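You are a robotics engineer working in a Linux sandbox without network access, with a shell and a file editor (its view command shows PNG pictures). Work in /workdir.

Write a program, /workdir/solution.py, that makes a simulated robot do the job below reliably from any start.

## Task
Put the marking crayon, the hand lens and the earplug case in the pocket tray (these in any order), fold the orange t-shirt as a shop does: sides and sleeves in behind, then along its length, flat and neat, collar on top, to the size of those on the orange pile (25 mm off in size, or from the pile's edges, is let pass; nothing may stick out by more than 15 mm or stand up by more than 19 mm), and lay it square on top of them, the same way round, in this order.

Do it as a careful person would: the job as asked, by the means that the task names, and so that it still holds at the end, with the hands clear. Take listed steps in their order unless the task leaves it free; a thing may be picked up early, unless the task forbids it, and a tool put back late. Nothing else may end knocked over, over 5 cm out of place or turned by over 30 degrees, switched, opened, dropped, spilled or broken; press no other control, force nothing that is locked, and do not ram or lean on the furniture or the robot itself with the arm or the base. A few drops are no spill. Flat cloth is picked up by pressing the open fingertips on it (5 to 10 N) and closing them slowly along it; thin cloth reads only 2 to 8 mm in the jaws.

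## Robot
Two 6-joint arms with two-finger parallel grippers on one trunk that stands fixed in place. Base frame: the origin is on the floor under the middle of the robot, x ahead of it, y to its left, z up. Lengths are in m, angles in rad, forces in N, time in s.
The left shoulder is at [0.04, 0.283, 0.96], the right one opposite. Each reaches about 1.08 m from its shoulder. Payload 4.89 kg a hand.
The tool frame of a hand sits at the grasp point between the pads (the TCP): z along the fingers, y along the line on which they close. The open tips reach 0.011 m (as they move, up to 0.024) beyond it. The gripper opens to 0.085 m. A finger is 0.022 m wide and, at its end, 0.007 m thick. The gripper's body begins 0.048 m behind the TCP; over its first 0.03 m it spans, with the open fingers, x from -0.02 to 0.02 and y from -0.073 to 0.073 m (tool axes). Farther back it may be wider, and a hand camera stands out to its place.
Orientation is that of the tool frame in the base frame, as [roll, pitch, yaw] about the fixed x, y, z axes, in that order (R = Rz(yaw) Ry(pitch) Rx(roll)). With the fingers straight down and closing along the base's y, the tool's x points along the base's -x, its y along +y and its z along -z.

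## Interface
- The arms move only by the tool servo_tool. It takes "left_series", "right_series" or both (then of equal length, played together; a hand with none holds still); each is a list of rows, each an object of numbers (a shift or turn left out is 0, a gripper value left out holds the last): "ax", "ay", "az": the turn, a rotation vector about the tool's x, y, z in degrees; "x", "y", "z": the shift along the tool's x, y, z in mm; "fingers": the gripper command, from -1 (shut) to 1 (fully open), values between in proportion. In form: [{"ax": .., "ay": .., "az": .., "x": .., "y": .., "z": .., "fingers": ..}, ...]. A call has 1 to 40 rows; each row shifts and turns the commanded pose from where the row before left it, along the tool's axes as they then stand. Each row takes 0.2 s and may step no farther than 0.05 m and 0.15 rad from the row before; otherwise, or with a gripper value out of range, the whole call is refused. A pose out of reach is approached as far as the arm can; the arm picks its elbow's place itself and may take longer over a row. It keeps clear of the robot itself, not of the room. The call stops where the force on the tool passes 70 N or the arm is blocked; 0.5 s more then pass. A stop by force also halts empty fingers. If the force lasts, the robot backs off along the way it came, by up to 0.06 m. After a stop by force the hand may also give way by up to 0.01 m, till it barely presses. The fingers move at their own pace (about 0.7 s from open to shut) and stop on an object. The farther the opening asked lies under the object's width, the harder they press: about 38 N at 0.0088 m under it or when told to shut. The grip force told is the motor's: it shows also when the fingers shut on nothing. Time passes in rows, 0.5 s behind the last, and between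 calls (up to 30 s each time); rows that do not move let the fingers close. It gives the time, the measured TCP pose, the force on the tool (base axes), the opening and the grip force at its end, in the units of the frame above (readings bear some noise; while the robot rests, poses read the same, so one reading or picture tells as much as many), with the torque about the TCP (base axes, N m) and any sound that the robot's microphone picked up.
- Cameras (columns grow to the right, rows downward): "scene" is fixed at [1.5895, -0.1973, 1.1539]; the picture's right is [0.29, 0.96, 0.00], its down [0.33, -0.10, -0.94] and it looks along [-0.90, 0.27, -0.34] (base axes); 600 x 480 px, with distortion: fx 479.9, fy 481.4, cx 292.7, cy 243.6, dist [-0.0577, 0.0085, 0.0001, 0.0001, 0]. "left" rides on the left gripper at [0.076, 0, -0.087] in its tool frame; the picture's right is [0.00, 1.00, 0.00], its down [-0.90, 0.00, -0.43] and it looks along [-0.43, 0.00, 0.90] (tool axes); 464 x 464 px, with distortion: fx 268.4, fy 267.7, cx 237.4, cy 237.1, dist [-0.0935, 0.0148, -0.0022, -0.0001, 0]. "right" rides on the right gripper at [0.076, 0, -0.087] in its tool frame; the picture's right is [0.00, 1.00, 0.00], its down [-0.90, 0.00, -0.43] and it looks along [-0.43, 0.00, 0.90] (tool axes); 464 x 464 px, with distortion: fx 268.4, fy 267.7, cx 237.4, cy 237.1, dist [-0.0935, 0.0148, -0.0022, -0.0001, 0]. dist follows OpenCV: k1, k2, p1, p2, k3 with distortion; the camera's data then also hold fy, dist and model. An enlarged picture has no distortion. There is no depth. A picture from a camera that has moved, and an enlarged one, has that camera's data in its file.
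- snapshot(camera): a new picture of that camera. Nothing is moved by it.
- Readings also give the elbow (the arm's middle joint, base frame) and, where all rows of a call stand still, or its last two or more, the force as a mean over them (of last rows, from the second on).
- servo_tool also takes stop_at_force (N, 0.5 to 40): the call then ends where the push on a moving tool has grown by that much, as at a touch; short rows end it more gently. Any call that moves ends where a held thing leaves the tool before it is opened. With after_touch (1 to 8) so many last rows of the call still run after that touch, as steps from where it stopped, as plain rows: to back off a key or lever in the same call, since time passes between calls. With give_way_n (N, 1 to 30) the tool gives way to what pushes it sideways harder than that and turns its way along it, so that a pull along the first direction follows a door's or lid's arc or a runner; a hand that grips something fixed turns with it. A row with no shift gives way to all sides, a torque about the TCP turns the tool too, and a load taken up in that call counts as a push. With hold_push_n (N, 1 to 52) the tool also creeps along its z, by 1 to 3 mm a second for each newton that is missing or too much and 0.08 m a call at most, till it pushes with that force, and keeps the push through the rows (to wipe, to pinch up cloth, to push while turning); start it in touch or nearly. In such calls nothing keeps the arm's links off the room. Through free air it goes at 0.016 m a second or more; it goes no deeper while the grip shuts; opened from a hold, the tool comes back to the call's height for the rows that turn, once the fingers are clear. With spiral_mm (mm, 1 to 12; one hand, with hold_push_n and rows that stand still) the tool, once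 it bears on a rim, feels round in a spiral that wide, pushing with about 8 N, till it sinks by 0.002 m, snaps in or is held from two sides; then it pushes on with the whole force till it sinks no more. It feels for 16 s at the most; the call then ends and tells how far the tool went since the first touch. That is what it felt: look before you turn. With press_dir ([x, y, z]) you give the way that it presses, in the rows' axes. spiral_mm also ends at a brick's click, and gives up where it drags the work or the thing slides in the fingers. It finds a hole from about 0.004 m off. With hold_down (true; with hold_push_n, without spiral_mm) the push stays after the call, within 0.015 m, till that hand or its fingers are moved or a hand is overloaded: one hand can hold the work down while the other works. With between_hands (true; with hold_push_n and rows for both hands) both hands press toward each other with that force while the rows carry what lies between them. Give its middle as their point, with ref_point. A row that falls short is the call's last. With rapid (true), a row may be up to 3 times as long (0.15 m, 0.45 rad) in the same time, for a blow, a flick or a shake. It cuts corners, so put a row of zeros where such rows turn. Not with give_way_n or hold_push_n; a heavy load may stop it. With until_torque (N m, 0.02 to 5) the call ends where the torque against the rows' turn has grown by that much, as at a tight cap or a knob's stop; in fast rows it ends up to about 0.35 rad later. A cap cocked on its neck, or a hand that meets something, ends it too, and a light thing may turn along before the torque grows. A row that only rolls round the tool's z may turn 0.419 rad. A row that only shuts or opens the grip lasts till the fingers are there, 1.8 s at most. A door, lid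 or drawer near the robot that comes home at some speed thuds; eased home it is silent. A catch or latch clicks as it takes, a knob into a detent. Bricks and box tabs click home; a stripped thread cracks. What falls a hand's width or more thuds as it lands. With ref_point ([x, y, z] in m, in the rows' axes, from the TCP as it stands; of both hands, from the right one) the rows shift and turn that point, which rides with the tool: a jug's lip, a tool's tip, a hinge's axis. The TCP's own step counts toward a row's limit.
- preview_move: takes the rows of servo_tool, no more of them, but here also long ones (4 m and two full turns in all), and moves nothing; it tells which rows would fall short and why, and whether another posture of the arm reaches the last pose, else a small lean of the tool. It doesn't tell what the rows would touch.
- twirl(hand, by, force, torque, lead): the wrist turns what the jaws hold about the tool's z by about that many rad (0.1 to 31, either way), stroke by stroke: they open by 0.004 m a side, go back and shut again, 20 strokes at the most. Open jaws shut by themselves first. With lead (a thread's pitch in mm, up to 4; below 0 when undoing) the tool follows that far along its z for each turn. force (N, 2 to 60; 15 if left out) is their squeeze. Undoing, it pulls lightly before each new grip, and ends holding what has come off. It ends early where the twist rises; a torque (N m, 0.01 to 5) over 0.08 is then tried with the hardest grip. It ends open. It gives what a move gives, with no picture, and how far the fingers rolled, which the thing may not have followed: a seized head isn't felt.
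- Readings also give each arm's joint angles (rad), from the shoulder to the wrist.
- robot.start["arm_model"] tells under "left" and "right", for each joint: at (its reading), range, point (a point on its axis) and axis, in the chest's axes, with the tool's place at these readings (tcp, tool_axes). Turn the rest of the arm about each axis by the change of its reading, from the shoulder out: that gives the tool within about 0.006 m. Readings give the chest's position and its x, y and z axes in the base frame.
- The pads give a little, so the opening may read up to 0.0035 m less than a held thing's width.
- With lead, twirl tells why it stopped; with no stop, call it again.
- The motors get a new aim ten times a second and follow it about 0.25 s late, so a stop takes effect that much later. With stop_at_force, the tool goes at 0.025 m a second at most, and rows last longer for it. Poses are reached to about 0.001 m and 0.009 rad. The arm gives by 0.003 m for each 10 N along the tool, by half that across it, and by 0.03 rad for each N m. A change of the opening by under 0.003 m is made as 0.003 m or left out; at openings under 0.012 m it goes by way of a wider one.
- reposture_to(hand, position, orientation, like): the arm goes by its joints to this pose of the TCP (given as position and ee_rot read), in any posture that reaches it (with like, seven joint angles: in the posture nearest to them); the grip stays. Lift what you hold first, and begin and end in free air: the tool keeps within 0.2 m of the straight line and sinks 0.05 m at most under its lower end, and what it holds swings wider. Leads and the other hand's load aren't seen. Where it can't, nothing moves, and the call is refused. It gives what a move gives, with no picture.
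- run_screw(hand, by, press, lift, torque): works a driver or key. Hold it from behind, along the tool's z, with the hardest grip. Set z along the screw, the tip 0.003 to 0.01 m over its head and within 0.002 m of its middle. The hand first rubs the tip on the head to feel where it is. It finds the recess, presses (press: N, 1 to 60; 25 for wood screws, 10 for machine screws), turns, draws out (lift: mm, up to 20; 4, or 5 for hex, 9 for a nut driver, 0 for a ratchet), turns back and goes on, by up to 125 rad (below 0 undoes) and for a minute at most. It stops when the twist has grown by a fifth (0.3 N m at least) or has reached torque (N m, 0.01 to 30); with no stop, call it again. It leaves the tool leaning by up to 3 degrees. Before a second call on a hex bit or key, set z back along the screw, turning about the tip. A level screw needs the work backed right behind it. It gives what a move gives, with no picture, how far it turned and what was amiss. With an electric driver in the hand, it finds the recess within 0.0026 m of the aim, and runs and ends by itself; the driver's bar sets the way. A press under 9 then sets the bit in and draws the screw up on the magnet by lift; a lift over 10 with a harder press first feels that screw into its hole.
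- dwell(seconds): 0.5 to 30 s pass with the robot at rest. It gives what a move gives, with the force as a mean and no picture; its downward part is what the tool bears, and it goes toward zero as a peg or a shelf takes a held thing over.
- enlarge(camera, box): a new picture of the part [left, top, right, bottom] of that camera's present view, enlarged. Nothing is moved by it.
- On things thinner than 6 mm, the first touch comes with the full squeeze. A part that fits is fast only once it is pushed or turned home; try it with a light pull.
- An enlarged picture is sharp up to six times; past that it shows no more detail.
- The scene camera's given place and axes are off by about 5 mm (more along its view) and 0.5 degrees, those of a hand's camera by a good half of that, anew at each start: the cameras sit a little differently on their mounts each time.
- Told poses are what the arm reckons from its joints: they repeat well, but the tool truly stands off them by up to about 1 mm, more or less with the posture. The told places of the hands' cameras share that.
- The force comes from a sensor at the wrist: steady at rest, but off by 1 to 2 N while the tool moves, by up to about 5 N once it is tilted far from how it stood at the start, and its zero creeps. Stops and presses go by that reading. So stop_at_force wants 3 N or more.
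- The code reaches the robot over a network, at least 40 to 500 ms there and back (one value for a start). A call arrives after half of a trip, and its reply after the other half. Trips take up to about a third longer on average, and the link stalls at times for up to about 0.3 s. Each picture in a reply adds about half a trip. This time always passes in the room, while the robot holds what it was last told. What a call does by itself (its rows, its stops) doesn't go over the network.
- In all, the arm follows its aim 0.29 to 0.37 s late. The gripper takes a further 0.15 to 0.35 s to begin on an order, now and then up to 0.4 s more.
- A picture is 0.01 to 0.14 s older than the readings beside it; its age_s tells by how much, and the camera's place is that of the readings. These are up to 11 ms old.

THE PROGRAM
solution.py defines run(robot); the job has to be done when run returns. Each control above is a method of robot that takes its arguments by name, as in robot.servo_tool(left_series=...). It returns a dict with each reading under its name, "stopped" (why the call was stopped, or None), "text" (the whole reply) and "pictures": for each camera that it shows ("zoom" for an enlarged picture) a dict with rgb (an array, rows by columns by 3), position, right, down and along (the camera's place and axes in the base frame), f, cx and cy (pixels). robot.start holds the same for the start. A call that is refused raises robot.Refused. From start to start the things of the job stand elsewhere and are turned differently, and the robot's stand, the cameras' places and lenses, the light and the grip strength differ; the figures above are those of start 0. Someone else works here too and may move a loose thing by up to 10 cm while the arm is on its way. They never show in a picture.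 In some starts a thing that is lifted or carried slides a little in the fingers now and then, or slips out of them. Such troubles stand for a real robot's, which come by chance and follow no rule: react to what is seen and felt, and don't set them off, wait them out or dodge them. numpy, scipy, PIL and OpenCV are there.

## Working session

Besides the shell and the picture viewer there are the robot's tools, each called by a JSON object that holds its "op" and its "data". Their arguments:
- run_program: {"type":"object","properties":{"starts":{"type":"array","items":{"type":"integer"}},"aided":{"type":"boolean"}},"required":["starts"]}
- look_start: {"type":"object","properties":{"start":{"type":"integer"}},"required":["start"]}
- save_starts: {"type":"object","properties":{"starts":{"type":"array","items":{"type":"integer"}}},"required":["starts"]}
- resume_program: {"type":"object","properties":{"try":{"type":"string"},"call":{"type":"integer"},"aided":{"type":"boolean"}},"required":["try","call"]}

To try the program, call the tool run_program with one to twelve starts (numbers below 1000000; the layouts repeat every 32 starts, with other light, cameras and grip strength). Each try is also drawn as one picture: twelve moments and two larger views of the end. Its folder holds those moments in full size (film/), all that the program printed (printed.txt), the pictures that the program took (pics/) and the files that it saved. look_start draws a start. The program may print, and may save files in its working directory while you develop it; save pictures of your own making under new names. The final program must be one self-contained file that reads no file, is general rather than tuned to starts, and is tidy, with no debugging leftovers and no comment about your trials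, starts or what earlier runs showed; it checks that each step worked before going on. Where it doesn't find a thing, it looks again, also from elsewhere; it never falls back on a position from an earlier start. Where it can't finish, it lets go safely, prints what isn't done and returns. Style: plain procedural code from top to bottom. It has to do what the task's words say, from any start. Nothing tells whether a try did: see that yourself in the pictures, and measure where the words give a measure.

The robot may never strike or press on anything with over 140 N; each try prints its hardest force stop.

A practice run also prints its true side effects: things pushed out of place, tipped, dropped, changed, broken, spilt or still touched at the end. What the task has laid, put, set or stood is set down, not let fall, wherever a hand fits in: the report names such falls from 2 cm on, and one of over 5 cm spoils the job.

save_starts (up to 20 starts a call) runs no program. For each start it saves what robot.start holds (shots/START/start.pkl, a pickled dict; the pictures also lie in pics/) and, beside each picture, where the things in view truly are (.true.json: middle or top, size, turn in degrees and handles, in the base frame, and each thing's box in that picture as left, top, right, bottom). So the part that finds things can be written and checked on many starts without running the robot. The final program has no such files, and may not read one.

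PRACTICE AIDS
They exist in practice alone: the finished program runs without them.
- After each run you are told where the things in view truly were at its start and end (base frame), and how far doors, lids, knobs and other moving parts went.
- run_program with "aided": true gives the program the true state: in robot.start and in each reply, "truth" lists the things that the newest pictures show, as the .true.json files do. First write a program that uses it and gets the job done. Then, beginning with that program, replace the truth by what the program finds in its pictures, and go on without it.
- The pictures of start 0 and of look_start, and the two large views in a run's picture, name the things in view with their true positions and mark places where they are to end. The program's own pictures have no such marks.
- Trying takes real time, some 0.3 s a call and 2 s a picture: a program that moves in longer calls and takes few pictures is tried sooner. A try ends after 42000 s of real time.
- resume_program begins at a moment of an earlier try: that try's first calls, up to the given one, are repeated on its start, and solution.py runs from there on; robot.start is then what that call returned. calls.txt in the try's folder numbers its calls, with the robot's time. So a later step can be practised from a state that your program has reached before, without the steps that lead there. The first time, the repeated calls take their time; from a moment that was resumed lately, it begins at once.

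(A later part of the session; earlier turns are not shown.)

```bash
cd /workdir; ls; ls src dev runs | head -100
```

```text
dev
pics
runs
shots
solution.py
src
start0
tmp
dev:
big.py
build.py
fake.py
lib0.py
m.py
sheet.py
tv.py
view.py

runs:
002_start1
004_start0
005_start0
006_start0
006_start128
006_start160
006_start32
006_start64
006_start96
007_start1
007_start14
007_start17
007_start20
007_start22
007_start25
007_start28
007_start29
007_start3
007_start4
007_start5
007_start6
008_start1
009_start3
010_start0
010_start128
010_start160
010_start192
010_start224
010_start256
010_start288
010_start32
010_start320
010_start352
010_start64
010_start96
011_start0
011_start128
011_start32
011_start64

src:
a_base.py
b_vision.py
x1.py
x2.py
```

```bash
cd /workdir; cat src/a_base.py; cat src/b_vision.py
```

```text
import cv2
import numpy as np
from scipy import ndimage
from scipy.spatial.transform import Rotation
import os, pickle, time  #DBG

# A hand's pose is [x, y, z, yaw, lean_x, lean_y] in m and degrees: the fingers point down, are
# turned by yaw (0: closing along y, camera toward the robot) and then lean toward (lean_x, lean_y).

TABLE = 0.74
HANDS = ("left", "right")
SIDE = {"left": 1, "right": -1}
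DOWN = np.diag([-1.0, 1.0, -1.0])
FULL_GAP = 0.085
GIVE = np.array([0.00015, 0.00015, 0.0003])

state = {}


class Trouble(Exception):
    """A step cannot be finished."""

def log(*a):  #DBG
    with open("log.txt", "a") as f:  #DBG
        print("[%.0f|%.1f]" % (time.time() - state["t0"], state["reply"]["time"]), *[np.round(v, 3) if isinstance(v, (np.ndarray, float)) else v for v in a], file=f)  #DBG
def st():  #DBG
    r = state["reply"]  #DBG
    return " | ".join("%s %s F%s g%.1f/%.0f" % (h[0], np.round(r[h + "_position"], 3), r[h + "_wrist_force"], r[h + "_finger_gap"] * 1000, r[h + "_grip_force"]) for h in HANDS)  #DBG
def shirt_truth():  #DBG
    for t in state.get("truth") or []:  #DBG
        if t["name"] == "orange t-shirt":  #DBG
            return t  #DBG
def film(tag):  #DBG
    state["tag"] = tag; picture("scene"); t = shirt_truth()  #DBG
    log(tag, st(), *([t.get(k) for k in ("own_corners", "neck", "top_z")] if t else []))  #DBG

# ---------------------------------------------------------------- geometry


def unit(degrees):
    return np.array([np.cos(np.radians(degrees)), np.sin(np.radians(degrees))])


def heading(v):
    return float(np.degrees(np.arctan2(v[1], v[0])))


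def turned(v, degrees):
    c, s = unit(degrees)
    return np.asarray(v, float) @ np.array([[c, s], [-s, c]])


def wrap(angle, period=360):
    return (angle + period / 2) % period - period / 2


def make_pose(xy, z, yaw=0.0, lean=(0.0, 0.0)):
    return np.array([xy[0], xy[1], z, yaw, lean[0], lean[1]], float)


def at_height(pose, z):
    return np.r_[pose[:2], z, pose[3:]]


def swing(lean):
    return Rotation.from_rotvec([lean[1], -lean[0], 0], degrees=True).as_matrix()


def axes_of(pose):
    return swing(pose[4:]) @ Rotation.from_euler("z", pose[3], degrees=True).as_matrix() @ DOWN


def pose_of(position, axes):
    z = axes[:, 2]
    lean = np.degrees(np.arccos(np.clip(-z[2], -1, 1))) * unit(heading(z))
    return np.r_[position, heading((swing(lean).T @ axes @ DOWN)[:, 0]), lean]


def tip_length(gap):
    """How far the fingertips stand out beyond the TCP at this opening."""
    return float(np.interp(gap, [0.02, 0.04, 0.06, 0.085], [0.0236, 0.0219, 0.0184, 0.0104]))


def reachable(hand, pose, spare=0.004):
    """Whether the arm reaches the pose, with its wrist and camera clear of the table."""
    axes = axes_of(pose)
    base = np.array([0.06, 0.42 * SIDE[hand], 0.96])
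    offset = -0.133 * SIDE[hand]
    wrist = pose[:3] - 0.242 * axes[:, 2] - base
    radius = np.hypot(wrist[0], wrist[1])
    if radius < 0.2:
        return False
    across = np.r_[unit(heading(wrist) - np.degrees(np.arcsin(offset / radius)) + 90), 0]
    outward = np.cross(axes[:, 2], across)
    outward /= np.linalg.norm(outward)
    forearm_end = wrist - offset * across - 0.1 * outward
    camera = pose[:3] + axes @ [0.076, 0, -0.087]
    return bool(np.linalg.norm(forearm_end) < 0.816 - spare
                and outward @ axes[:, 0] < 0.965
                and base[2] + forearm_end[2] > TABLE + 0.115
                and camera[2] > TABLE + 0.055)


def leaned(hand, pose, toward=None, most=45):
    """The pose with the least extra lean that brings it within reach, or None."""
    if toward is None:
        toward = heading(pose[:2] - [0.06, 0.29 * SIDE[hand]])
    for angle in range(0, most + 1):
        option = np.r_[pose[:4], pose[4:] + angle * unit(toward)]
        if reachable(hand, option):
            return option
    return None


# ---------------------------------------------------------------- motion


def reading(hand, name):
    return np.array(state["reply"][hand + "_" + name], float)


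def measured(hand):
    axes = Rotation.from_euler("xyz", reading(hand, "ee_rot")).as_matrix()
    return pose_of(reading(hand, "position"), axes)


def where(hand):
    """The pose that the hand was last sent to."""
    return state["aim"][hand].copy()


def finger_value(gap):
    return float(np.clip(2 * gap / FULL_GAP - 1, -1, 1))


def play(tracks, gaps=None, **options):
    """Runs one pose a row for each hand in tracks; gaps gives the opening of each row or of all."""
    count = len(next(iter(tracks.values())))
    for first in range(0, count, 40):
        series = {}
        for hand, track in tracks.items():
            before, rows = state["aim"][hand], []
            gap = (gaps or {}).get(hand)
            for i, pose in enumerate(track[first:first + 40], first):
                axes = axes_of(before)
                shift = axes.T @ (pose[:3] - before[:3]) * 1000
                turn = Rotation.from_matrix(axes.T @ axes_of(pose)).as_rotvec(degrees=True)
                row = {k: round(float(v), 4) for k, v in zip(("x", "y", "z", "ax", "ay", "az"), np.r_[shift, turn])}
                if gap is not None:
                    row["fingers"] = finger_value(gap[i] if np.ndim(gap) else gap)
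                rows.append(row)
                before = pose
            series[hand + "_series"] = rows
            state["aim"][hand] = np.array(before, float)
        reply = state["reply"] = state["robot"].servo_tool(**series, **options)
        for hand in tracks:
            aim, now = state["aim"][hand], measured(hand)
            axes = axes_of(now)
            now[:3] -= axes @ (GIVE * (axes.T @ reading(hand, "wrist_force")))
            now[3] = aim[3] + wrap(now[3] - aim[3])
            if not reply["stopped"] and np.linalg.norm(now[:3] - aim[:3]) > 0.006 and "hold_push_n" not in options: log("SHORT", hand, aim, now, reply["text"][:150])  #DBG
            state["aim"][hand] = now
        if reply["stopped"]:
            if "as much as was asked" not in reply["stopped"]: log("STOP", reply["stopped"][:120], st())  #DBG
            return reply["stopped"]
    return None


def move(ways, step=0.048, gaps=None, **options):
    """Moves each hand through its list of poses, the hands together. Returns why it stopped, or None."""
    turn = 20 if options.get("rapid") else 8
    tracks = {hand: [] for hand in ways}
    now = {hand: where(hand) for hand in ways}
    for goals in zip(*ways.values()):
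        change = {hand: np.asarray(goal, float) - now[hand] for hand, goal in zip(ways, goals)}
        count = max(max(np.linalg.norm(d[:3]) / step, np.linalg.norm(d[3:]) / turn) for d in change.values())
        count = max(1, int(np.ceil(count)))
        for hand in ways:
            tracks[hand] += [now[hand] + change[hand] * (i + 1) / count for i in range(count)]
            now[hand] = tracks[hand][-1]
    return play(tracks, gaps, **options)


def travel(goals, gaps=None, clear=0.88):
    """Takes empty hands to their goals, rising to a clear height first."""
    ways = {}
    for hand, goal in goals.items():
        now = where(hand)
        ways[hand] = [at_height(now, max(now[2], clear))] * 2 + [at_height(goal, max(goal[2], clear))] * 2 + [goal]
    keep = [i for i, needed in enumerate([any(where(h)[2] < clear - 0.02 for h in goals)] * 2 + [True]
                                         + [any(g[2] < clear for g in goals.values())] * 2) if needed]
    ways = {hand: [way[i] for i in keep] for hand, way in ways.items()}
    if move(ways, 0.11, gaps, rapid=True):
        move({hand: [at_height(where(hand), max(where(hand)[2], clear)), goal] for hand, goal in goals.items()}, gaps=gaps)
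    late = {h: [g] for h, g in goals.items() if np.linalg.norm(where(h)[:3] - g[:3]) > 0.004}
    if late:
        move(late)


def set_gaps(gaps):
    return play({hand: [where(hand)] for hand in gaps}, gaps)


def parking(hand):
    return make_pose((0.5, 0.6 * SIDE[hand]), 1.08)


# ---------------------------------------------------------------- vision


def picture(camera, box=None):
    robot = state["robot"]
    reply = robot.snapshot(camera=camera) if box is None else robot.enlarge(camera=camera, box=box)
    pic = dict(reply["pictures"][camera if box is None else "zoom"], camera=camera)
    state["truth"] = reply.get("truth"); state["n"] = state.get("n", 0) + 1  #DBG
    pickle.dump((pic, reply.get("truth")), open("p%03d_%s_%s.pkl" % (state["n"], state.get("tag", ""), camera), "wb"))  #DBG
    return pic


def project(pic, points):
    """Pixels of base-frame points, and their undistorted directions in the picture."""
    d = np.asarray(points, float) - pic["position"]
    depth = np.maximum(d @ pic["along"], 1e-3)
    x, y = d @ pic["right"] / depth, d @ pic["down"] / depth
    u, v = x, y
    if pic.get("dist") is not None:
        k1, k2, p1, p2, k3 = pic["dist"]
        r2 = np.minimum(x * x + y * y, 2.5)
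        gain = 1 + r2 * (k1 + r2 * (k2 + r2 * k3))
        u = x * gain + 2 * p1 * x * y + p2 * (r2 + 2 * x * x)
        v = y * gain + p1 * (r2 + 2 * y * y) + 2 * p2 * x * y
    return pic["cx"] + pic["f"] * u, pic["cy"] + pic.get("fy", pic["f"]) * v, x, y


def top_view(pic, z, box=(0.42, 1.26, -1.0, 0.9), res=0.002):
    """A hand's picture laid on the level z (rows along x, columns along y), scaled so that the table is white."""
    x, y = np.meshgrid(np.arange(box[0], box[1], res), np.arange(box[2], box[3], res), indexing="ij")
    u, v, right, down = project(pic, np.stack([x, y, np.full_like(x, z)], -1))
    height, width = pic["rgb"].shape[:2]
    clear_of_fingers = (down < 0.1) | ((np.abs(right) < 0.24) & (down < 0.5))
    seen = (u > 1) & (u < width - 2) & (v > 1) & (v < height - 2) & clear_of_fingers
    rgb = cv2.remap(pic["rgb"], np.clip(u, -9, 9999).astype(np.float32), np.clip(v, -9, 9999).astype(np.float32),
                    cv2.INTER_LINEAR).astype(np.float32)
    pixels = pic["rgb"][:height * 3 // 5:3, ::3].reshape(-1, 3).astype(np.float32)
    grey = pixels[(np.ptp(pixels, axis=1) < 0.22 * pixels.max(1)) & (pixels.max(1) > 70)]
    white = np.percentile(grey, 65, axis=0) if len(grey) > 100 else np.full(3, 160.0)
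    rgb = (rgb / white).astype(np.float32)
    hue, saturation, value = cv2.split(cv2.cvtColor(rgb, cv2.COLOR_RGB2HSV))
    return dict(rgb=rgb, hue=hue, saturation=saturation, value=value, seen=seen, x=x, y=y, res=res)


def disc(view, diameter):
    n = int(diameter / view["res"]) | 1
    return cv2.getStructuringElement(cv2.MORPH_ELLIPSE, (n, n))


def opened(view, mask, diameter):
    return cv2.morphologyEx(mask.astype(np.uint8), cv2.MORPH_OPEN, disc(view, diameter)) > 0


def closed(view, mask, diameter):
    return cv2.morphologyEx(mask.astype(np.uint8), cv2.MORPH_CLOSE, disc(view, diameter)) > 0


def grown(view, mask, margin):
    return cv2.dilate(mask.astype(np.uint8), disc(view, 2 * margin)) > 0


def coloured(view, name):
    low, high, saturation = dict(orange=(3, 33, 0.42), yellow=(37, 64, 0.45), green=(95, 175, 0.3),
                                 blue=(200, 240, 0.36), purple=(242, 352, 0.2))[name]
    return (view["seen"] & (view["hue"] > low) & (view["hue"] < high)
            & (view["saturation"] > saturation) & (view["value"] > 0.14))


def blobs(view, mask, least_area):
    """The connected parts of a mask with their holes filled, the largest first."""
    labels, count = ndimage.label(mask)
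    areas = np.bincount(labels.ravel())[1:] * view["res"] ** 2
    return [ndimage.binary_fill_holes(labels == i + 1) for i in np.argsort(-areas) if areas[i] >= least_area]


def points_of(view, mask):
    return np.stack([view["x"][mask], view["y"][mask]], -1)


def rectangle(points):
    """The least rectangle round the points; its heading is that of the long side."""
    centre, (a, b), angle = cv2.minAreaRect((points * 1000).astype(np.float32))
    if a < b:
        a, b, angle = b, a, angle + 90
    return dict(centre=np.array(centre) / 1000, length=a / 1000, width=b / 1000, heading=wrap(angle, 180))


def inside(rect, points, margin=0.0):
    local = turned(np.asarray(points) - rect["centre"], -rect["heading"])
    return (np.abs(local[..., 0]) < rect["length"] / 2 + margin) & (np.abs(local[..., 1]) < rect["width"] / 2 + margin)


def covers(view, rect, margin=0.0):
    return inside(rect, np.stack([view["x"], view["y"]], -1), margin)


def corners_of(rect):
    signs = np.array([[-1, -1], [-1, 1], [1, 1], [1, -1]])
    return rect["centre"] + turned(signs * [rect["length"] / 2, rect["width"] / 2], rect["heading"])


def wholly_seen(view, mask):
    return not (grown(view, mask, 0.006) & ~view["seen"]).any()


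def find_table_edge(views):
    """The x of the table's near edge: the sharp line along y that all views have at the same place."""
    scores = []
    for view in views:
        grey = cv2.blur(view["rgb"].mean(2), (21, 1))
        step = np.abs(grey[3:] - grey[:-3])
        fair = ndimage.minimum_filter(view["seen"] & (view["saturation"] < 0.2), (9, 21))[2:-1]
        sharp = step - ndimage.median_filter(step, (15, 1))
        scores.append((np.minimum(sharp, 0.03) * fair).sum(1) / np.maximum(fair.sum(1), 150))
    score = np.min([ndimage.maximum_filter1d(s, 7) for s in scores], 0) + 0.2 * np.mean(scores, 0)
    x = views[0]["x"][2:-1, 0]
    return float(x[np.argmax(np.where(x < 0.8, score, -1))])


def find_tray(pic):
    view = top_view(pic, TABLE + 0.024)
    for blob in blobs(view, opened(view, closed(view, coloured(view, "blue"), 0.008), 0.004), 0.012):
        rect = rectangle(points_of(view, opened(view, blob, 0.02) | (view["x"] < 0)) if opened(view, blob, 0.02).any() else points_of(view, blob))
        if 0.19 < rect["length"] < 0.26 and 0.115 < rect["width"] < 0.18:
            return rect
    return None


def find_pile(pic):
    view = top_view(pic, TABLE + 0.032)
    for blob in blobs(view, opened(view, coloured(view, "orange"), 0.008), 0.06):
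        rect = rectangle(points_of(view, blob))
        filled = blob.sum() * view["res"] ** 2 / (rect["length"] * rect["width"])
        if filled > 0.85 and 1.15 < rect["length"] / rect["width"] < 1.45 and wholly_seen(view, blob):
            return rect
    return None


ITEMS = {"earplug case": (0.055, 0.038), "marking crayon": (0.09, 0.018), "hand lens": (0.055, 0.025)}


def lens_ring(view, allowed):
    """The middle of the hand lens's black ring: the darkest round spot without colour."""
    chroma = view["saturation"] * view["value"]
    black = np.clip(0.62 - view["value"], 0, 0.35) * (chroma < 0.13) * view["seen"] * allowed
    spot = cv2.filter2D(black, -1, disc(view, 0.022) / disc(view, 0.022).sum())
    around = cv2.filter2D(black, -1, disc(view, 0.06) / disc(view, 0.06).sum())
    score = spot - 1.2 * around
    best = np.unravel_index(np.argmax(score), score.shape)
    return np.array([view["x"][best], view["y"][best]]) if score[best] > 0.06 else None


def lens_heading(view, ring):
    """The way from the ring to the steel cover: both of the cover's sides show as edges there."""
    grey = cv2.GaussianBlur(view["rgb"].mean(2), (0, 0), 0.0007 / view["res"])
    plain = ~grown(view, view["saturation"] * view["value"] > 0.25, 0.002)
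    gx, gy = [np.where(plain, g, 0) / view["res"] for g in np.gradient(grey)]
    origin = np.array([view["x"][0, 0], view["y"][0, 0]])

    def edge(angle, along, across, normal):
        spots = ring + turned(np.stack(np.broadcast_arrays(along, across), -1), angle)
        index = np.moveaxis((spots - origin) / view["res"], -1, 0)
        n = unit(angle + normal)
        slope = n[0] * ndimage.map_coordinates(gx, index, order=1) + n[1] * ndimage.map_coordinates(gy, index, order=1)
        return np.sqrt(np.abs(slope.mean(1)).max())

    run = np.linspace(0.016, 0.037, 12)[None]
    side = np.linspace(0.006, 0.016, 11)[:, None]
    end = np.linspace(0.036, 0.048, 13)[:, None]
    return max(range(-180, 180, 4), key=lambda a: edge(a, run, side, 90) + edge(a, run, -side, 90)
               + edge(a, end, np.linspace(-0.007, 0.007, 8)[None], 0))


def find_item(view, name, allowed):
    """Middle and heading of a small item among the allowed pixels of a view, or None."""
    length, width = ITEMS[name]
    if name == "hand lens":
        ring = lens_ring(view, allowed)
        if ring is None:
            return None
        angle = lens_heading(view, ring)
        return dict(centre=ring + 0.014 * unit(angle), heading=wrap(angle, 180), length=length, width=width)
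    mask = coloured(view, "green" if name == "earplug case" else "yellow") & allowed
    found = blobs(view, opened(view, closed(view, mask, 0.4 * width), 0.004), 0.25 * length * width)
    if not found:
        return None
    return dict(rectangle(points_of(view, found[0])), length=length, width=width)
```

View /workdir/tmp/b.png

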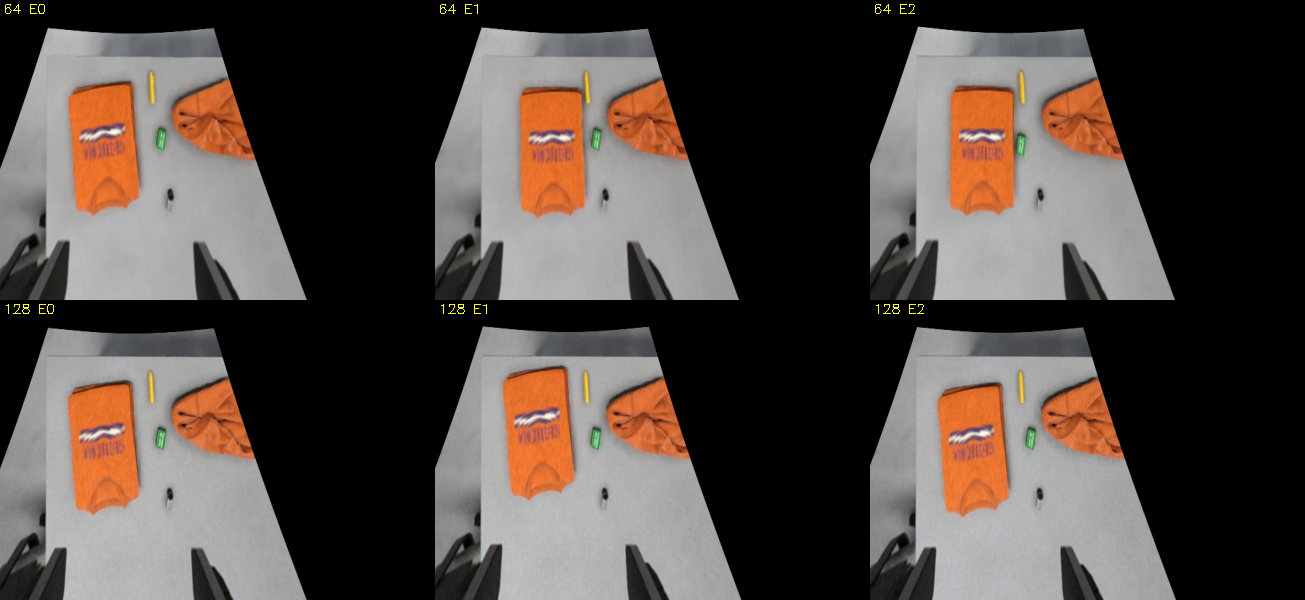

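```bash
cd /workdir; cat src/x1.py; cat dev/build.py dev/fake.py dev/sheet.py dev/big.py
```

```text
def tips_at(hand, xy, height, yaw, lean=(0.0, 0.0), gap=0.0, toward=None):
    """The pose that puts the fingertips at this height over a spot, leaning further only as reach demands."""
    if toward is None:
        toward = heading(np.asarray(xy) - [0.06, 0.29 * SIDE[hand]])
    first = None
    for extra in range(0, 46):
        pose = make_pose(xy, TABLE + height, yaw, np.asarray(lean) + extra * unit(toward))
        axes = axes_of(pose)
        pose[:3] -= tip_length(gap) * axes[:, 2]
        pose[2] += 0.011 * abs(axes[2, 0]) + (gap / 2 + 0.007) * abs(axes[2, 1])
        if reachable(hand, pose):
            return pose
        if extra == 30: first = pose
    log("UNREACHABLE", hand, xy, height)
    return first


def square_to_jaws(hand, xy, yaw):
    outward = np.asarray(xy) - [0.06, 0.29 * SIDE[hand]]
    return yaw if unit(yaw) @ outward > 0 else yaw + 180


def pinch(spots, yaws, gap=0.04, press=7, thick=0.005):
    poses = {h: tips_at(h, spots[h], thick + 0.003, yaws[h], gap=gap, toward=square_to_jaws(h, spots[h], yaws[h])) for h in spots}
    travel({h: at_height(p, p[2] + 0.04) for h, p in poses.items()}, {h: gap for h in poses})
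    move({h: [p] for h, p in poses.items()}, 0.025)
    if press:
        play({h: [where(h)] * 3 for h in poses}, hold_push_n=press)
    log("down", st())
    if gap > 0.05:
        play({h: [where(h)] for h in poses}, {h: 0 for h in poses}, hold_push_n=press)
    else:
        set_gaps({h: 0 for h in poses})
    log("shut", st())
    up = {h: [at_height(where(h), where(h)[2] + d) for d in (0.008, 0.018, 0.019, 0.02, 0.021, 0.022)] for h in poses}
    play(up, {h: [0, 0, 0.0034, 0.0034, 0, 0] for h in poses})
    log("held", st())


def let_go(outward, wipe=0.02):
    hands = list(outward)
    play({h: [at_height(where(h), where(h)[2] + d) for d in (0.0005, 0.001, 0.0015, 0.002)] for h in hands}, {h: 0.03 for h in hands})
    move({h: [where(h) + np.r_[wipe * outward[h], 0.012, 0, 0, 0], where(h) + np.r_[wipe * outward[h], 0.06, 0, 0, 0]] for h in hands}, 0.03)


def survey(tag, yc=-0.05):
    travel({h: make_pose((0.66, yc + 0.2 * SIDE[h]), 1.22, 0, (12, 0)) for h in HANDS}, {h: FULL_GAP for h in HANDS})
    state["tag"] = tag
    views = [top_view(picture(h), TABLE + 0.006) for h in HANDS]
    left = views[0]["seen"] & ((views[0]["y"] > yc) | ~views[1]["seen"])
    view = {k: np.where(left[..., None] if k == "rgb" else left, views[0][k], views[1][k]) if k != "res" else views[0][k] for k in views[0]}
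    mask = coloured(view, "orange") & ~covers(view, state["pile"], 0.03) & (view["x"] < 1.2)
    shirt = blobs(view, opened(view, closed(view, mask, 0.008), 0.008), 0.0)[0]
    cv2.imwrite(tag + ".png", np.clip(view["rgb"][..., ::-1] * 170, 0, 255).astype(np.uint8))
    film(tag)
    points = points_of(view, shirt)
    log("rect", rectangle(points))
    return points


def edge_line(points, outward, low, high):
    """Heading of the outward normal and offset along it of the outline's edge between two places along it."""
    local = turned(points, -outward)
    places = np.arange(low, high, 0.01)
    far = np.array([local[np.abs(local[:, 1] - p) < 0.005, 0].max(initial=-9) for p in places])
    places, far = places[far > -9], far[far > -9]
    slope, offset = stats.theilslopes(far, places, method="joint")[:2]
    return outward - np.degrees(np.arctan(slope)), offset / np.hypot(1, slope)


def ends_of(points, normal, offset, inset):
    """The two spots on a line that lie just inside the outline, in the order of the line's left-hand way."""
    local = turned(points, -normal)
    along = local[np.abs(local[:, 0] - offset) < 0.008, 1]
    return [turned([offset, along.min() + inset], normal), turned([offset, along.max() - inset], normal)]


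def run(robot):
    from scipy import stats as _s; globals()["stats"] = _s
    state.update(robot=robot, reply=robot.start, t0=time.time())
    state["aim"] = {h: measured(h) for h in HANDS}
    v = int(os.getcwd().split("start")[-1]) // 32
    V = [dict(fling=i % 2, gap=(0.04, 0.04, 0.06)[i % 3], press=(7, 10, 7)[i % 3], low=(i // 2) % 2, air=i < 8, cyaw=(0, 90)[(i // 2) % 2], ch=(0.07, 0.13)[(i // 4) % 2]) for i in range(12)][v]
    log(v, V)
    state["pile"] = pile = dict(centre=np.array([0.846, -0.548]), length=0.372, width=0.286, heading=5.0)
    # clear items
    for k, (xy, yaw) in enumerate([((0.669, -0.332), 5), ((0.82, -0.288), -13), ((0.999, -0.247), -11)]):
        p = tips_at("right", xy, 0.004, yaw, gap=0.03, toward=yaw)
        travel({"right": at_height(p, 0.81)}, {"right": 0.06}); move({"right": [p]}); set_gaps({"right": 0.01})
        q = tips_at("right", (0.61, -0.52 - 0.09 * k), 0.005, 0, gap=0.03)
        move({"right": [at_height(p, 0.86), at_height(q, 0.86), q]}, 0.11, rapid=True); set_gaps({"right": 0.06})
    # cycle 1
    Y = dict(left=-90, right=90)
    poses = dict(left=make_pose((0.803, 0.255), 0.7655, -90), right=make_pose((0.715, -0.14), 0.782, 90))
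    travel({h: at_height(p, 0.85) for h, p in poses.items()}, {h: 0.04 for h in poses})
    for t in (state["robot"].snapshot(camera="right").get("truth") or []):
        if t["name"].startswith("folded") and "centre" in t:
            pile.update(centre=np.array(t["centre"][:2]), heading=wrap(t["yaw"] + 90, 180)); log(pile)
    move({h: [p] for h, p in poses.items()}, 0.025)
    set_gaps({h: 0 for h in poses})
    play({h: [at_height(where(h), where(h)[2] + d) for d in (0.008, 0.018, 0.019, 0.02, 0.021, 0.022)] for h in poses}, {h: [0, 0, 0.0034, 0.0034, 0, 0] for h in poses})
    log("held", st())
    ys = dict(left=0.245, right=-0.28)
    move({h: [at_height(poses[h], 0.92), make_pose((0.62, ys[h]), 1.26, Y[h]), make_pose((0.44, ys[h]), 1.2, Y[h])] for h in HANDS})
    film("c1hang")
    move({h: [make_pose((0.45, ys[h]), 0.86, Y[h]), make_pose((0.6, ys[h]), 0.81, Y[h]), tips_at(h, (0.85, ys[h]), 0.025, Y[h], toward=0), tips_at(h, (1.0, ys[h]), 0.008, Y[h], toward=0)] for h in HANDS})
    film("c1laid")
    let_go({h: unit(0) for h in HANDS}, 0.005)
    pts = survey("A")
    # cycle 2: near tuck
    hem = pts[:, 1].max()
    normal, offset = edge_line(pts, 180, -hem + 0.04, -hem + 0.34)
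    a, b = ends_of(pts, normal, offset - 0.062, 0.017)
    spots = dict(left=a, right=b); log("near line", normal, offset, a, b)
    yaws = {h: Y[h] + wrap(normal - 180) for h in HANDS}
    pinch(spots, yaws, V["gap"], V["press"])
    half = np.linalg.norm(a - b) / 2 + 0.003
    ys = {h: -0.05 + SIDE[h] * half for h in HANDS}
    T = lambda x, z, lean=0: {h: tips_at(h, (x, ys[h]), z, Y[h], (lean, 0), toward=0) for h in HANDS}
    def go(path, step=0.048, **kw):
        move({h: [p[h] for p in path] for h in HANDS}, step, **kw)
    if V["fling"]:
        go([T(0.72, 0.15), T(0.8, 0.35), T(0.8, 0.52)]); film("c2hang")
        path = [T(0.87, 0.52, 10), T(0.97, 0.5, 28), T(1.0, 0.45, 28), T(0.99, 0.37, 28), T(0.94, 0.3, 22), T(0.9, 0.26, 18)]
        play({h: [p[h] for p in path] for h in HANDS}, rapid=True)
    else:
        go([T(0.72, 0.15), T(0.85, 0.35), T(1.015, 0.5)]); film("c2hang")
        go([T(0.97, 0.35, 20), T(0.9, 0.26, 18)])
    film("c2mid")
    go([T(0.8, 0.15, 20), T(0.72, 0.06, 25), T(0.62, 0.01, 25)], 0.035); film("c2laid")
    let_go({h: unit(180) for h in HANDS})
    pts = survey("B")
    # cycle 3: far tuck
    hem = pts[:, 1].max()
    normal, offset = edge_line(pts, 180, -hem + 0.03, -hem + 0.55)
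    a, b = ends_of(pts, normal, offset - 0.283, 0.017)
    spots = dict(left=a, right=b); log("far line", normal, offset, a, b)
    out = unit(normal + 180)
    yaws = {h: Y[h] + wrap(normal - 180) for h in HANDS}
    pinch(spots, yaws, V["gap"], V["press"])
    arc = dict(right=[(-0.05, 0.09, 0), (-0.13, 0.17, -10), (-0.21, 0.195, -25), (-0.17, 0.12, -25), (-0.12, 0.06, -25), (-0.06, 0.025, -15), (-0.012, 0.01, -5)])
    arc["left"] = arc["right"] if not V["low"] else [(-0.04, 0.05, 0), (-0.1, 0.09, -10), (-0.16, 0.1, -25), (-0.15, 0.07, -25), (-0.12, 0.045, -25), (-0.06, 0.02, -15), (-0.012, 0.01, -5)]
    path = [{h: tips_at(h, spots[h] + arc[h][i][0] * out, arc[h][i][1], yaws[h], arc[h][i][2] * out, toward=0) for h in HANDS} for i in range(7)]
    go(path[:3], 0.04); film("c3top")
    go(path[3:], 0.03); film("c3laid")
    let_go({h: out for h in HANDS})
    pts = survey("C")
    # cycle 4: hem
    hem = pts[:, 1].max()
    normal, offset = edge_line(pts, 180, -hem + 0.03, -hem + 0.55)
    way = normal - 90
    collar = np.percentile(pts @ unit(way), 0.2)
    a, b = ends_of(pts, way, collar + 0.365, 0.03)
    spots = dict(left=a, right=b); log("hem line", way, collar, a, b)
    yaws = {h: wrap(way - 90) for h in HANDS}
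    pinch(spots, yaws, max(V["gap"], 0.05), V["press"], 0.012)
    out = unit(way); half = np.linalg.norm(a - b) / 2 + 0.002
    if V["air"]:
        def P(c, z, turn, lean=0):
            return {h: tips_at(h, np.array(c) + SIDE[h] * half * unit(yaws[h] * (1 - turn / 90) + turn), z, yaws[h] * (1 - turn / 90) + turn, (lean, 0), toward=0) for h in HANDS}
        c = (a + b) / 2
        go([P(c - 0.03 * out, 0.12, 0), P(c - 0.05 * out, 0.3, 0), P(c - 0.05 * out, 0.41, 0), P((0.8, -0.02), 0.41, 45), P((0.88, -0.02), 0.41, 90), P((0.99, -0.02), 0.39, 90)]); film("c4hang")
        go([P((0.9, -0.02), 0.27, 90, 15), P((0.8, -0.02), 0.16, 90, 20)], 0.035); film("c4mid")
        go([P((0.72, -0.02), 0.07, 90, 25), P((0.63, -0.02), 0.015, 90, 25)], 0.035); film("c4laid")
        let_go({h: unit(180) for h in HANDS})
    else:
        arc = [(-0.05, 0.1, 0), (-0.15, 0.21, -10), (-0.26, 0.26, -20), (-0.2, 0.17, -25), (-0.12, 0.08, -25), (-0.06, 0.035, -25), (-0.015, 0.015, -25)]
        path = [{h: tips_at(h, spots[h] + u * out, z, yaws[h], l * out, toward=0) for h in HANDS} for u, z, l in arc]
        go(path[:3], 0.04); film("c4top")
        go(path[3:], 0.03); film("c4laid")
        let_go({h: out for h in HANDS})
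        pts = survey("D0"); rect = rectangle(pts); c = rect["centre"]; goal = np.array([0.8, -0.1])
        if v % 2:
            Q = lambda t, z: {h: tips_at(h, c + (goal - c) * t + SIDE[h] * 0.11 * unit(90 + 90 * t * 0.8), z, -45 + 72 * t, gap=0.085, toward=-45 + 72 * t) for h in HANDS}
        else:
            Q = lambda t, z: {"right": tips_at("right", c + (goal - c) * t, z, -45 + 90 * t, gap=0.085)}
        hands = list(Q(0, 0))
        travel({**{"left": parking("left")}, **Q(0, 0.07)}); move({h: [Q(0, 0.025)[h]] for h in hands})
        press = 4 if v < 10 else 10
        play({h: [where(h)] * 4 for h in hands}, hold_push_n=press); log("press", st())
        z = {h: where(h)[2] for h in hands}
        play({h: [at_height(Q(t, 0.02)[h], z[h]) for t in np.linspace(0.07, 1, 14)] for h in hands}, hold_push_n=press); film("rot")
    pts = survey("D")
    # carry
    rect = rectangle(pts)
    if abs(rect["heading"]) > 45:
        log("not turned"); return
    grip = np.array([0, -rect["width"] / 2 + 0.025])
    a = rect["centre"] + turned(grip, rect["heading"]); b = pile["centre"] + turned(grip, pile["heading"])
    travel({"left": parking("left")})
    yaw = V["cyaw"]
    pinch({"right": a}, {"right": yaw + rect["heading"]}, max(V["gap"], 0.05), V["press"], 0.02)
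    R = lambda xy, z, t: tips_at("right", xy, z, yaw + rect["heading"] * (1 - t) + t * pile["heading"], toward=0)
    m = np.array([b[0], pile["centre"][1] + 0.143])
    move({"right": [R(a + [0, 0.02], V["ch"], 0), R(m + [0, 0.05], V["ch"], 0.7), R(m - [0, 0.08], V["ch"], 1)]}, 0.035); film("c5mid")
    move({"right": [R(b + [0, 0.09], V["ch"] * 0.5 + 0.035, 1), R(b, 0.039 + 0.015, 1)]}, 0.03); film("c5laid")
    let_go({"right": unit(-90)}, 0.01)
    travel({"right": make_pose((0.68, pile["centre"][1]), 1.15, 0, (12, 0))}, {"right": FULL_GAP})
    state["tag"] = "E"; view = top_view(picture("right"), TABLE + 0.05)
    cv2.imwrite("E.png", np.clip(view["rgb"][..., ::-1] * 170, 0, 255).astype(np.uint8)); film("E")
import sys,re
final='--final' in sys.argv
fs=[a for a in sys.argv[1:] if not a.startswith('--')]
t=''.join(open('/workdir/src/'+f+'.py').read().rstrip('\n')+'\n' for f in fs)
if final:
    t=''.join(l for l in t.splitlines(True) if '#DBG' not in l)
    t=re.sub(r'\n{4,}','\n\n\n',t)
compile(t,'solution.py','exec')
open('/workdir/solution.py','w').write(t); print(len(t.splitlines()),'lines')
"""offline stand-in: python3 dev/fake.py START  (runs solution.py in tmp/fake_startN)"""
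import sys,os,pickle,numpy as np,cv2,shutil
from scipy.spatial.transform import Rotation as Rot
sys.path.insert(0,'/workdir/dev')
from lib0 import ray
class Refused(Exception): pass
def rect(c,l,w,h):
    a=np.radians(h); R=np.array([[np.cos(a),np.sin(a)],[-np.sin(a),np.cos(a)]])
    return np.array(c)+np.array([[-l,-w],[-l,w],[l,w],[l,-w]])/2@R
SH={'A':rect((.8,-.05),.41,.62,0),'B':rect((.79,-.05),.35,.62,0),'C':rect((.76,-.05),.286,.62,0),'D0':rect((.76,-.17),.286,.372,0),'D':rect((.8,-.03),.372,.286,0)}
class Fake:
    Refused=Refused
    def __init__(s,st):
        s.start=st; s.t=0; s.calls=0
        s.p={h:np.array(st[h+'_position'],float) for h in('left','right')}
        s.R={h:Rot.from_euler('xyz',st[h+'_ee_rot']).as_matrix() for h in s.p}; s.g={h:.085 for h in s.p}
    def rep(s,**k):
        r=dict(time=s.t,stopped=None,text='',pictures={}); s.calls+=1
        for h in s.p:
            r.update({h+'_position':list(s.p[h]),h+'_ee_rot':list(Rot.from_matrix(s.R[h]).as_euler('xyz')),h+'_wrist_force':[0,0,0],h+'_torque':[0,0,0],h+'_finger_gap':max(s.g[h],.005),h+'_grip_force':30})
        r.update(k); return r
    def servo_tool(s,left_series=None,right_series=None,**o):
        n=set()
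        for h,rows in(('left',left_series),('right',right_series)):
            if rows is None: continue
            n.add(len(rows)); k=3 if o.get('rapid') else 1
            for r in rows:
                d=np.array([r.get(a,0) for a in'xyz'])/1e3; w=np.radians([r.get('a'+a,0) for a in'xyz'])
                if np.linalg.norm(d)>.05*k or np.linalg.norm(w)>.15*k: raise Refused('row too long %s %s'%(d,w))
                s.p[h]=s.p[h]+s.R[h]@d; s.R[h]=s.R[h]@Rot.from_rotvec(w).as_matrix()
                if 'fingers' in r: assert -1<=r['fingers']<=1; s.g[h]=(r['fingers']+1)/2*.085
        assert len(n)==1 and 1<=max(n)<=40
        s.t+=.2*max(n)+.7; return s.rep()
    def dwell(s,seconds): s.t+=seconds; return s.rep()
    def enlarge(s,camera,box): r=s.snapshot(camera); r['pictures']['zoom']=r['pictures'][camera]; return r
    def snapshot(s,camera):
        pic=dict(s.start['pictures'][camera]); s.t+=.3
        if camera!='scene':
            p,R=s.p[camera],s.R[camera]
            pic.update(position=p+R@[.076,0,-.087],right=R@[0,1,0],down=R@[-.903,0,-.43],along=R@[-.43,0,.903])
            uv=np.stack(np.meshgrid(np.arange(464),np.arange(464)),-1); d=ray(pic,uv)
            P=(pic['position']+d*((.746-pic['position'][2])/np.minimum(d[:,2],-1e-3))[:,None])[:,:2]
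            im=np.full((464*464,3),150,np.uint8); im[P[:,0]<.58]=175
            for poly,col in((rect((.828,-.555),.372,.286,4),(200,95,40)),(rect((.783,.384),.22,.14,15),(50,85,170)),(SH.get(G['state'].get('tag'),SH['D']),(200,95,40))):
                e=np.roll(poly,-1,0)-poly; c=(P[:,None,0]-poly[:,0])*e[:,1]-(P[:,None,1]-poly[:,1])*e[:,0]
                im[(c>=0).all(1)|(c<=0).all(1)]=col
            pic['rgb']=im.reshape(464,464,3)
        return s.rep(pictures={camera:pic})
for n in map(int,sys.argv[1:]):
    d=f'/workdir/tmp/fake_start{n}'; shutil.rmtree(d,ignore_errors=True); os.makedirs(d); os.chdir(d)
    G={}; exec(compile(open('/workdir/solution.py').read(),'solution.py','exec'),G)
    r=Fake(pickle.load(open(f'/workdir/shots/{n%32}/start.pkl','rb'))); G['run'](r)
    print(n,'sim %.0f s, %d calls'%(r.t,r.calls),[l.strip() for l in open('log.txt') if 'UNREACH' in l])
"""python3 dev/sheet.py RUN out.png tag1,tag2,... [starts] [scale]: rows=starts, cols=tags (UPPER = ortho png, else scene pkl)"""
import sys,glob,pickle,cv2,numpy as np,os
run,out,tags=sys.argv[1:4]; tags=tags.split(',')
ds=sorted(glob.glob(f'/workdir/runs/{run}_start*'),key=lambda d:int(d.split('start')[-1]))
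if len(sys.argv)>4 and sys.argv[4]!='all': ds=[f'/workdir/runs/{run}_start{s}' for s in sys.argv[4].split(',')]
H=int(sys.argv[5]) if len(sys.argv)>5 else 200
cols=int(sys.argv[6]) if len(sys.argv)>6 else len(tags)
W=int(H*1.45); cells=[]
for d in ds:
    for t in tags:
        im=np.zeros((H,W,3),np.uint8)
        if os.path.exists(f'{d}/{t}.png'):
            a=cv2.imread(f'{d}/{t}.png')
            if a.shape[:2]==(420,950):
                m=cv2.inRange(cv2.cvtColor(a,cv2.COLOR_BGR2HSV),(2,110,40),(17,255,255))>0
                a=a[40:360,(250 if t[0]!='E' else 30):(714 if t[0]!='E' else 494)]
            im=cv2.resize(a,(W,H),interpolation=cv2.INTER_AREA)
        else:
            fs=sorted(glob.glob(f'{d}/p*_{t}_scene.pkl'))
            if fs:
                pic=pickle.load(open(fs[-1],'rb'))[0]
                q=np.array([0.78,-0.1,0.86])-pic['position']; z=q@pic['along']
                u,v=pic['cx']+pic['f']*(q@pic['right'])/z,pic['cy']+pic['f']*(q@pic['down'])/z
                hh=min(235,int(pic['f']*0.24/z)) if 'hang' not in t else min(235,int(pic['f']*0.36/z))
                if 'hang' in t: v-=hh*0.35
                a=cv2.getRectSubPix(np.ascontiguousarray(pic['rgb'][:,:,::-1]),(int(hh*2.9),2*hh),(float(u),float(v)))
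                im=cv2.resize(a,(W,H),interpolation=cv2.INTER_AREA)
        cv2.putText(im,d.split('start')[-1]+' '+t,(3,13),0,0.45,(0,0,0),3); cv2.putText(im,d.split('start')[-1]+' '+t,(3,13),0,0.45,(0,255,255),1)
        cells.append(im)
while len(cells)%cols: cells.append(cells[0]*0)
cv2.imwrite(out,np.vstack([np.hstack(cells[i:i+cols]) for i in range(0,len(cells),cols)]))
"""python3 dev/big.py out.png cols run_start:tag ... gridded ortho of survey pngs with truth marks"""
import sys,glob,pickle,cv2,numpy as np
sys.path.insert(0,'/workdir/dev'); from view import *
ims=[]
for a in sys.argv[3:]:
    d,t=a.split(':'); d='/workdir/runs/'+d.replace('_','_start')
    fs=[f for f in sorted(glob.glob(f'{d}/p*_{t}_*.pkl')) if 'scene' not in f]
    y0=-0.45 if t[0]!='E' else -0.9
    box=(0.54,1.2,y0,y0+0.8); res=0.0016; z=0.746 if t[0]!='E' else 0.79
    pics=[pickle.load(open(f,'rb')) for f in fs]
    o=[ortho(p[0],z,*box,res) for p in pics]
    im=o[-1].copy()
    if len(o)>1: im[:,250:]=o[-2][:,250:]
    im=grid(im,box[0],box[2],res); mark(im,pics[-1][1],box[0],box[2],res)
    cv2.putText(im,a,(200,im.shape[0]-8),0,0.6,(0,255,255),2); ims.append(im)
c=int(sys.argv[2])
while len(ims)%c: ims.append(ims[0]*0)
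cv2.imwrite(sys.argv[1],np.vstack([np.hstack(ims[i:i+c]) for i in range(0,len(ims),c)]))
```

```bash
cd /workdir; python3 dev/big.py tmp/a.png 2 010_224:A 010_224:B 010_288:A 010_288:B; ls runs/010_start224
```

```text
A.png
B.png
C.png
D.png
E.png
calls.txt
film
film.png
log.txt
p001_c1hang_scene.pkl
p002_c1laid_scene.pkl
p003_A_left.pkl
p004_A_right.pkl
p005_A_scene.pkl
p006_c2hang_scene.pkl
p007_c2mid_scene.pkl
p008_c2laid_scene.pkl
p009_B_left.pkl
p010_B_right.pkl
p011_B_scene.pkl
p012_c3top_scene.pkl
p013_c3laid_scene.pkl
p014_C_left.pkl
p015_C_right.pkl
p016_C_scene.pkl
p017_c4hang_scene.pkl
p018_c4mid_scene.pkl
p019_c4laid_scene.pkl
p020_D_left.pkl
p021_D_right.pkl
p022_D_scene.pkl
p023_c5mid_scene.pkl
p024_c5laid_scene.pkl
p025_E_right.pkl
p026_E_scene.pkl
pics
printed.txt
solution.py
```

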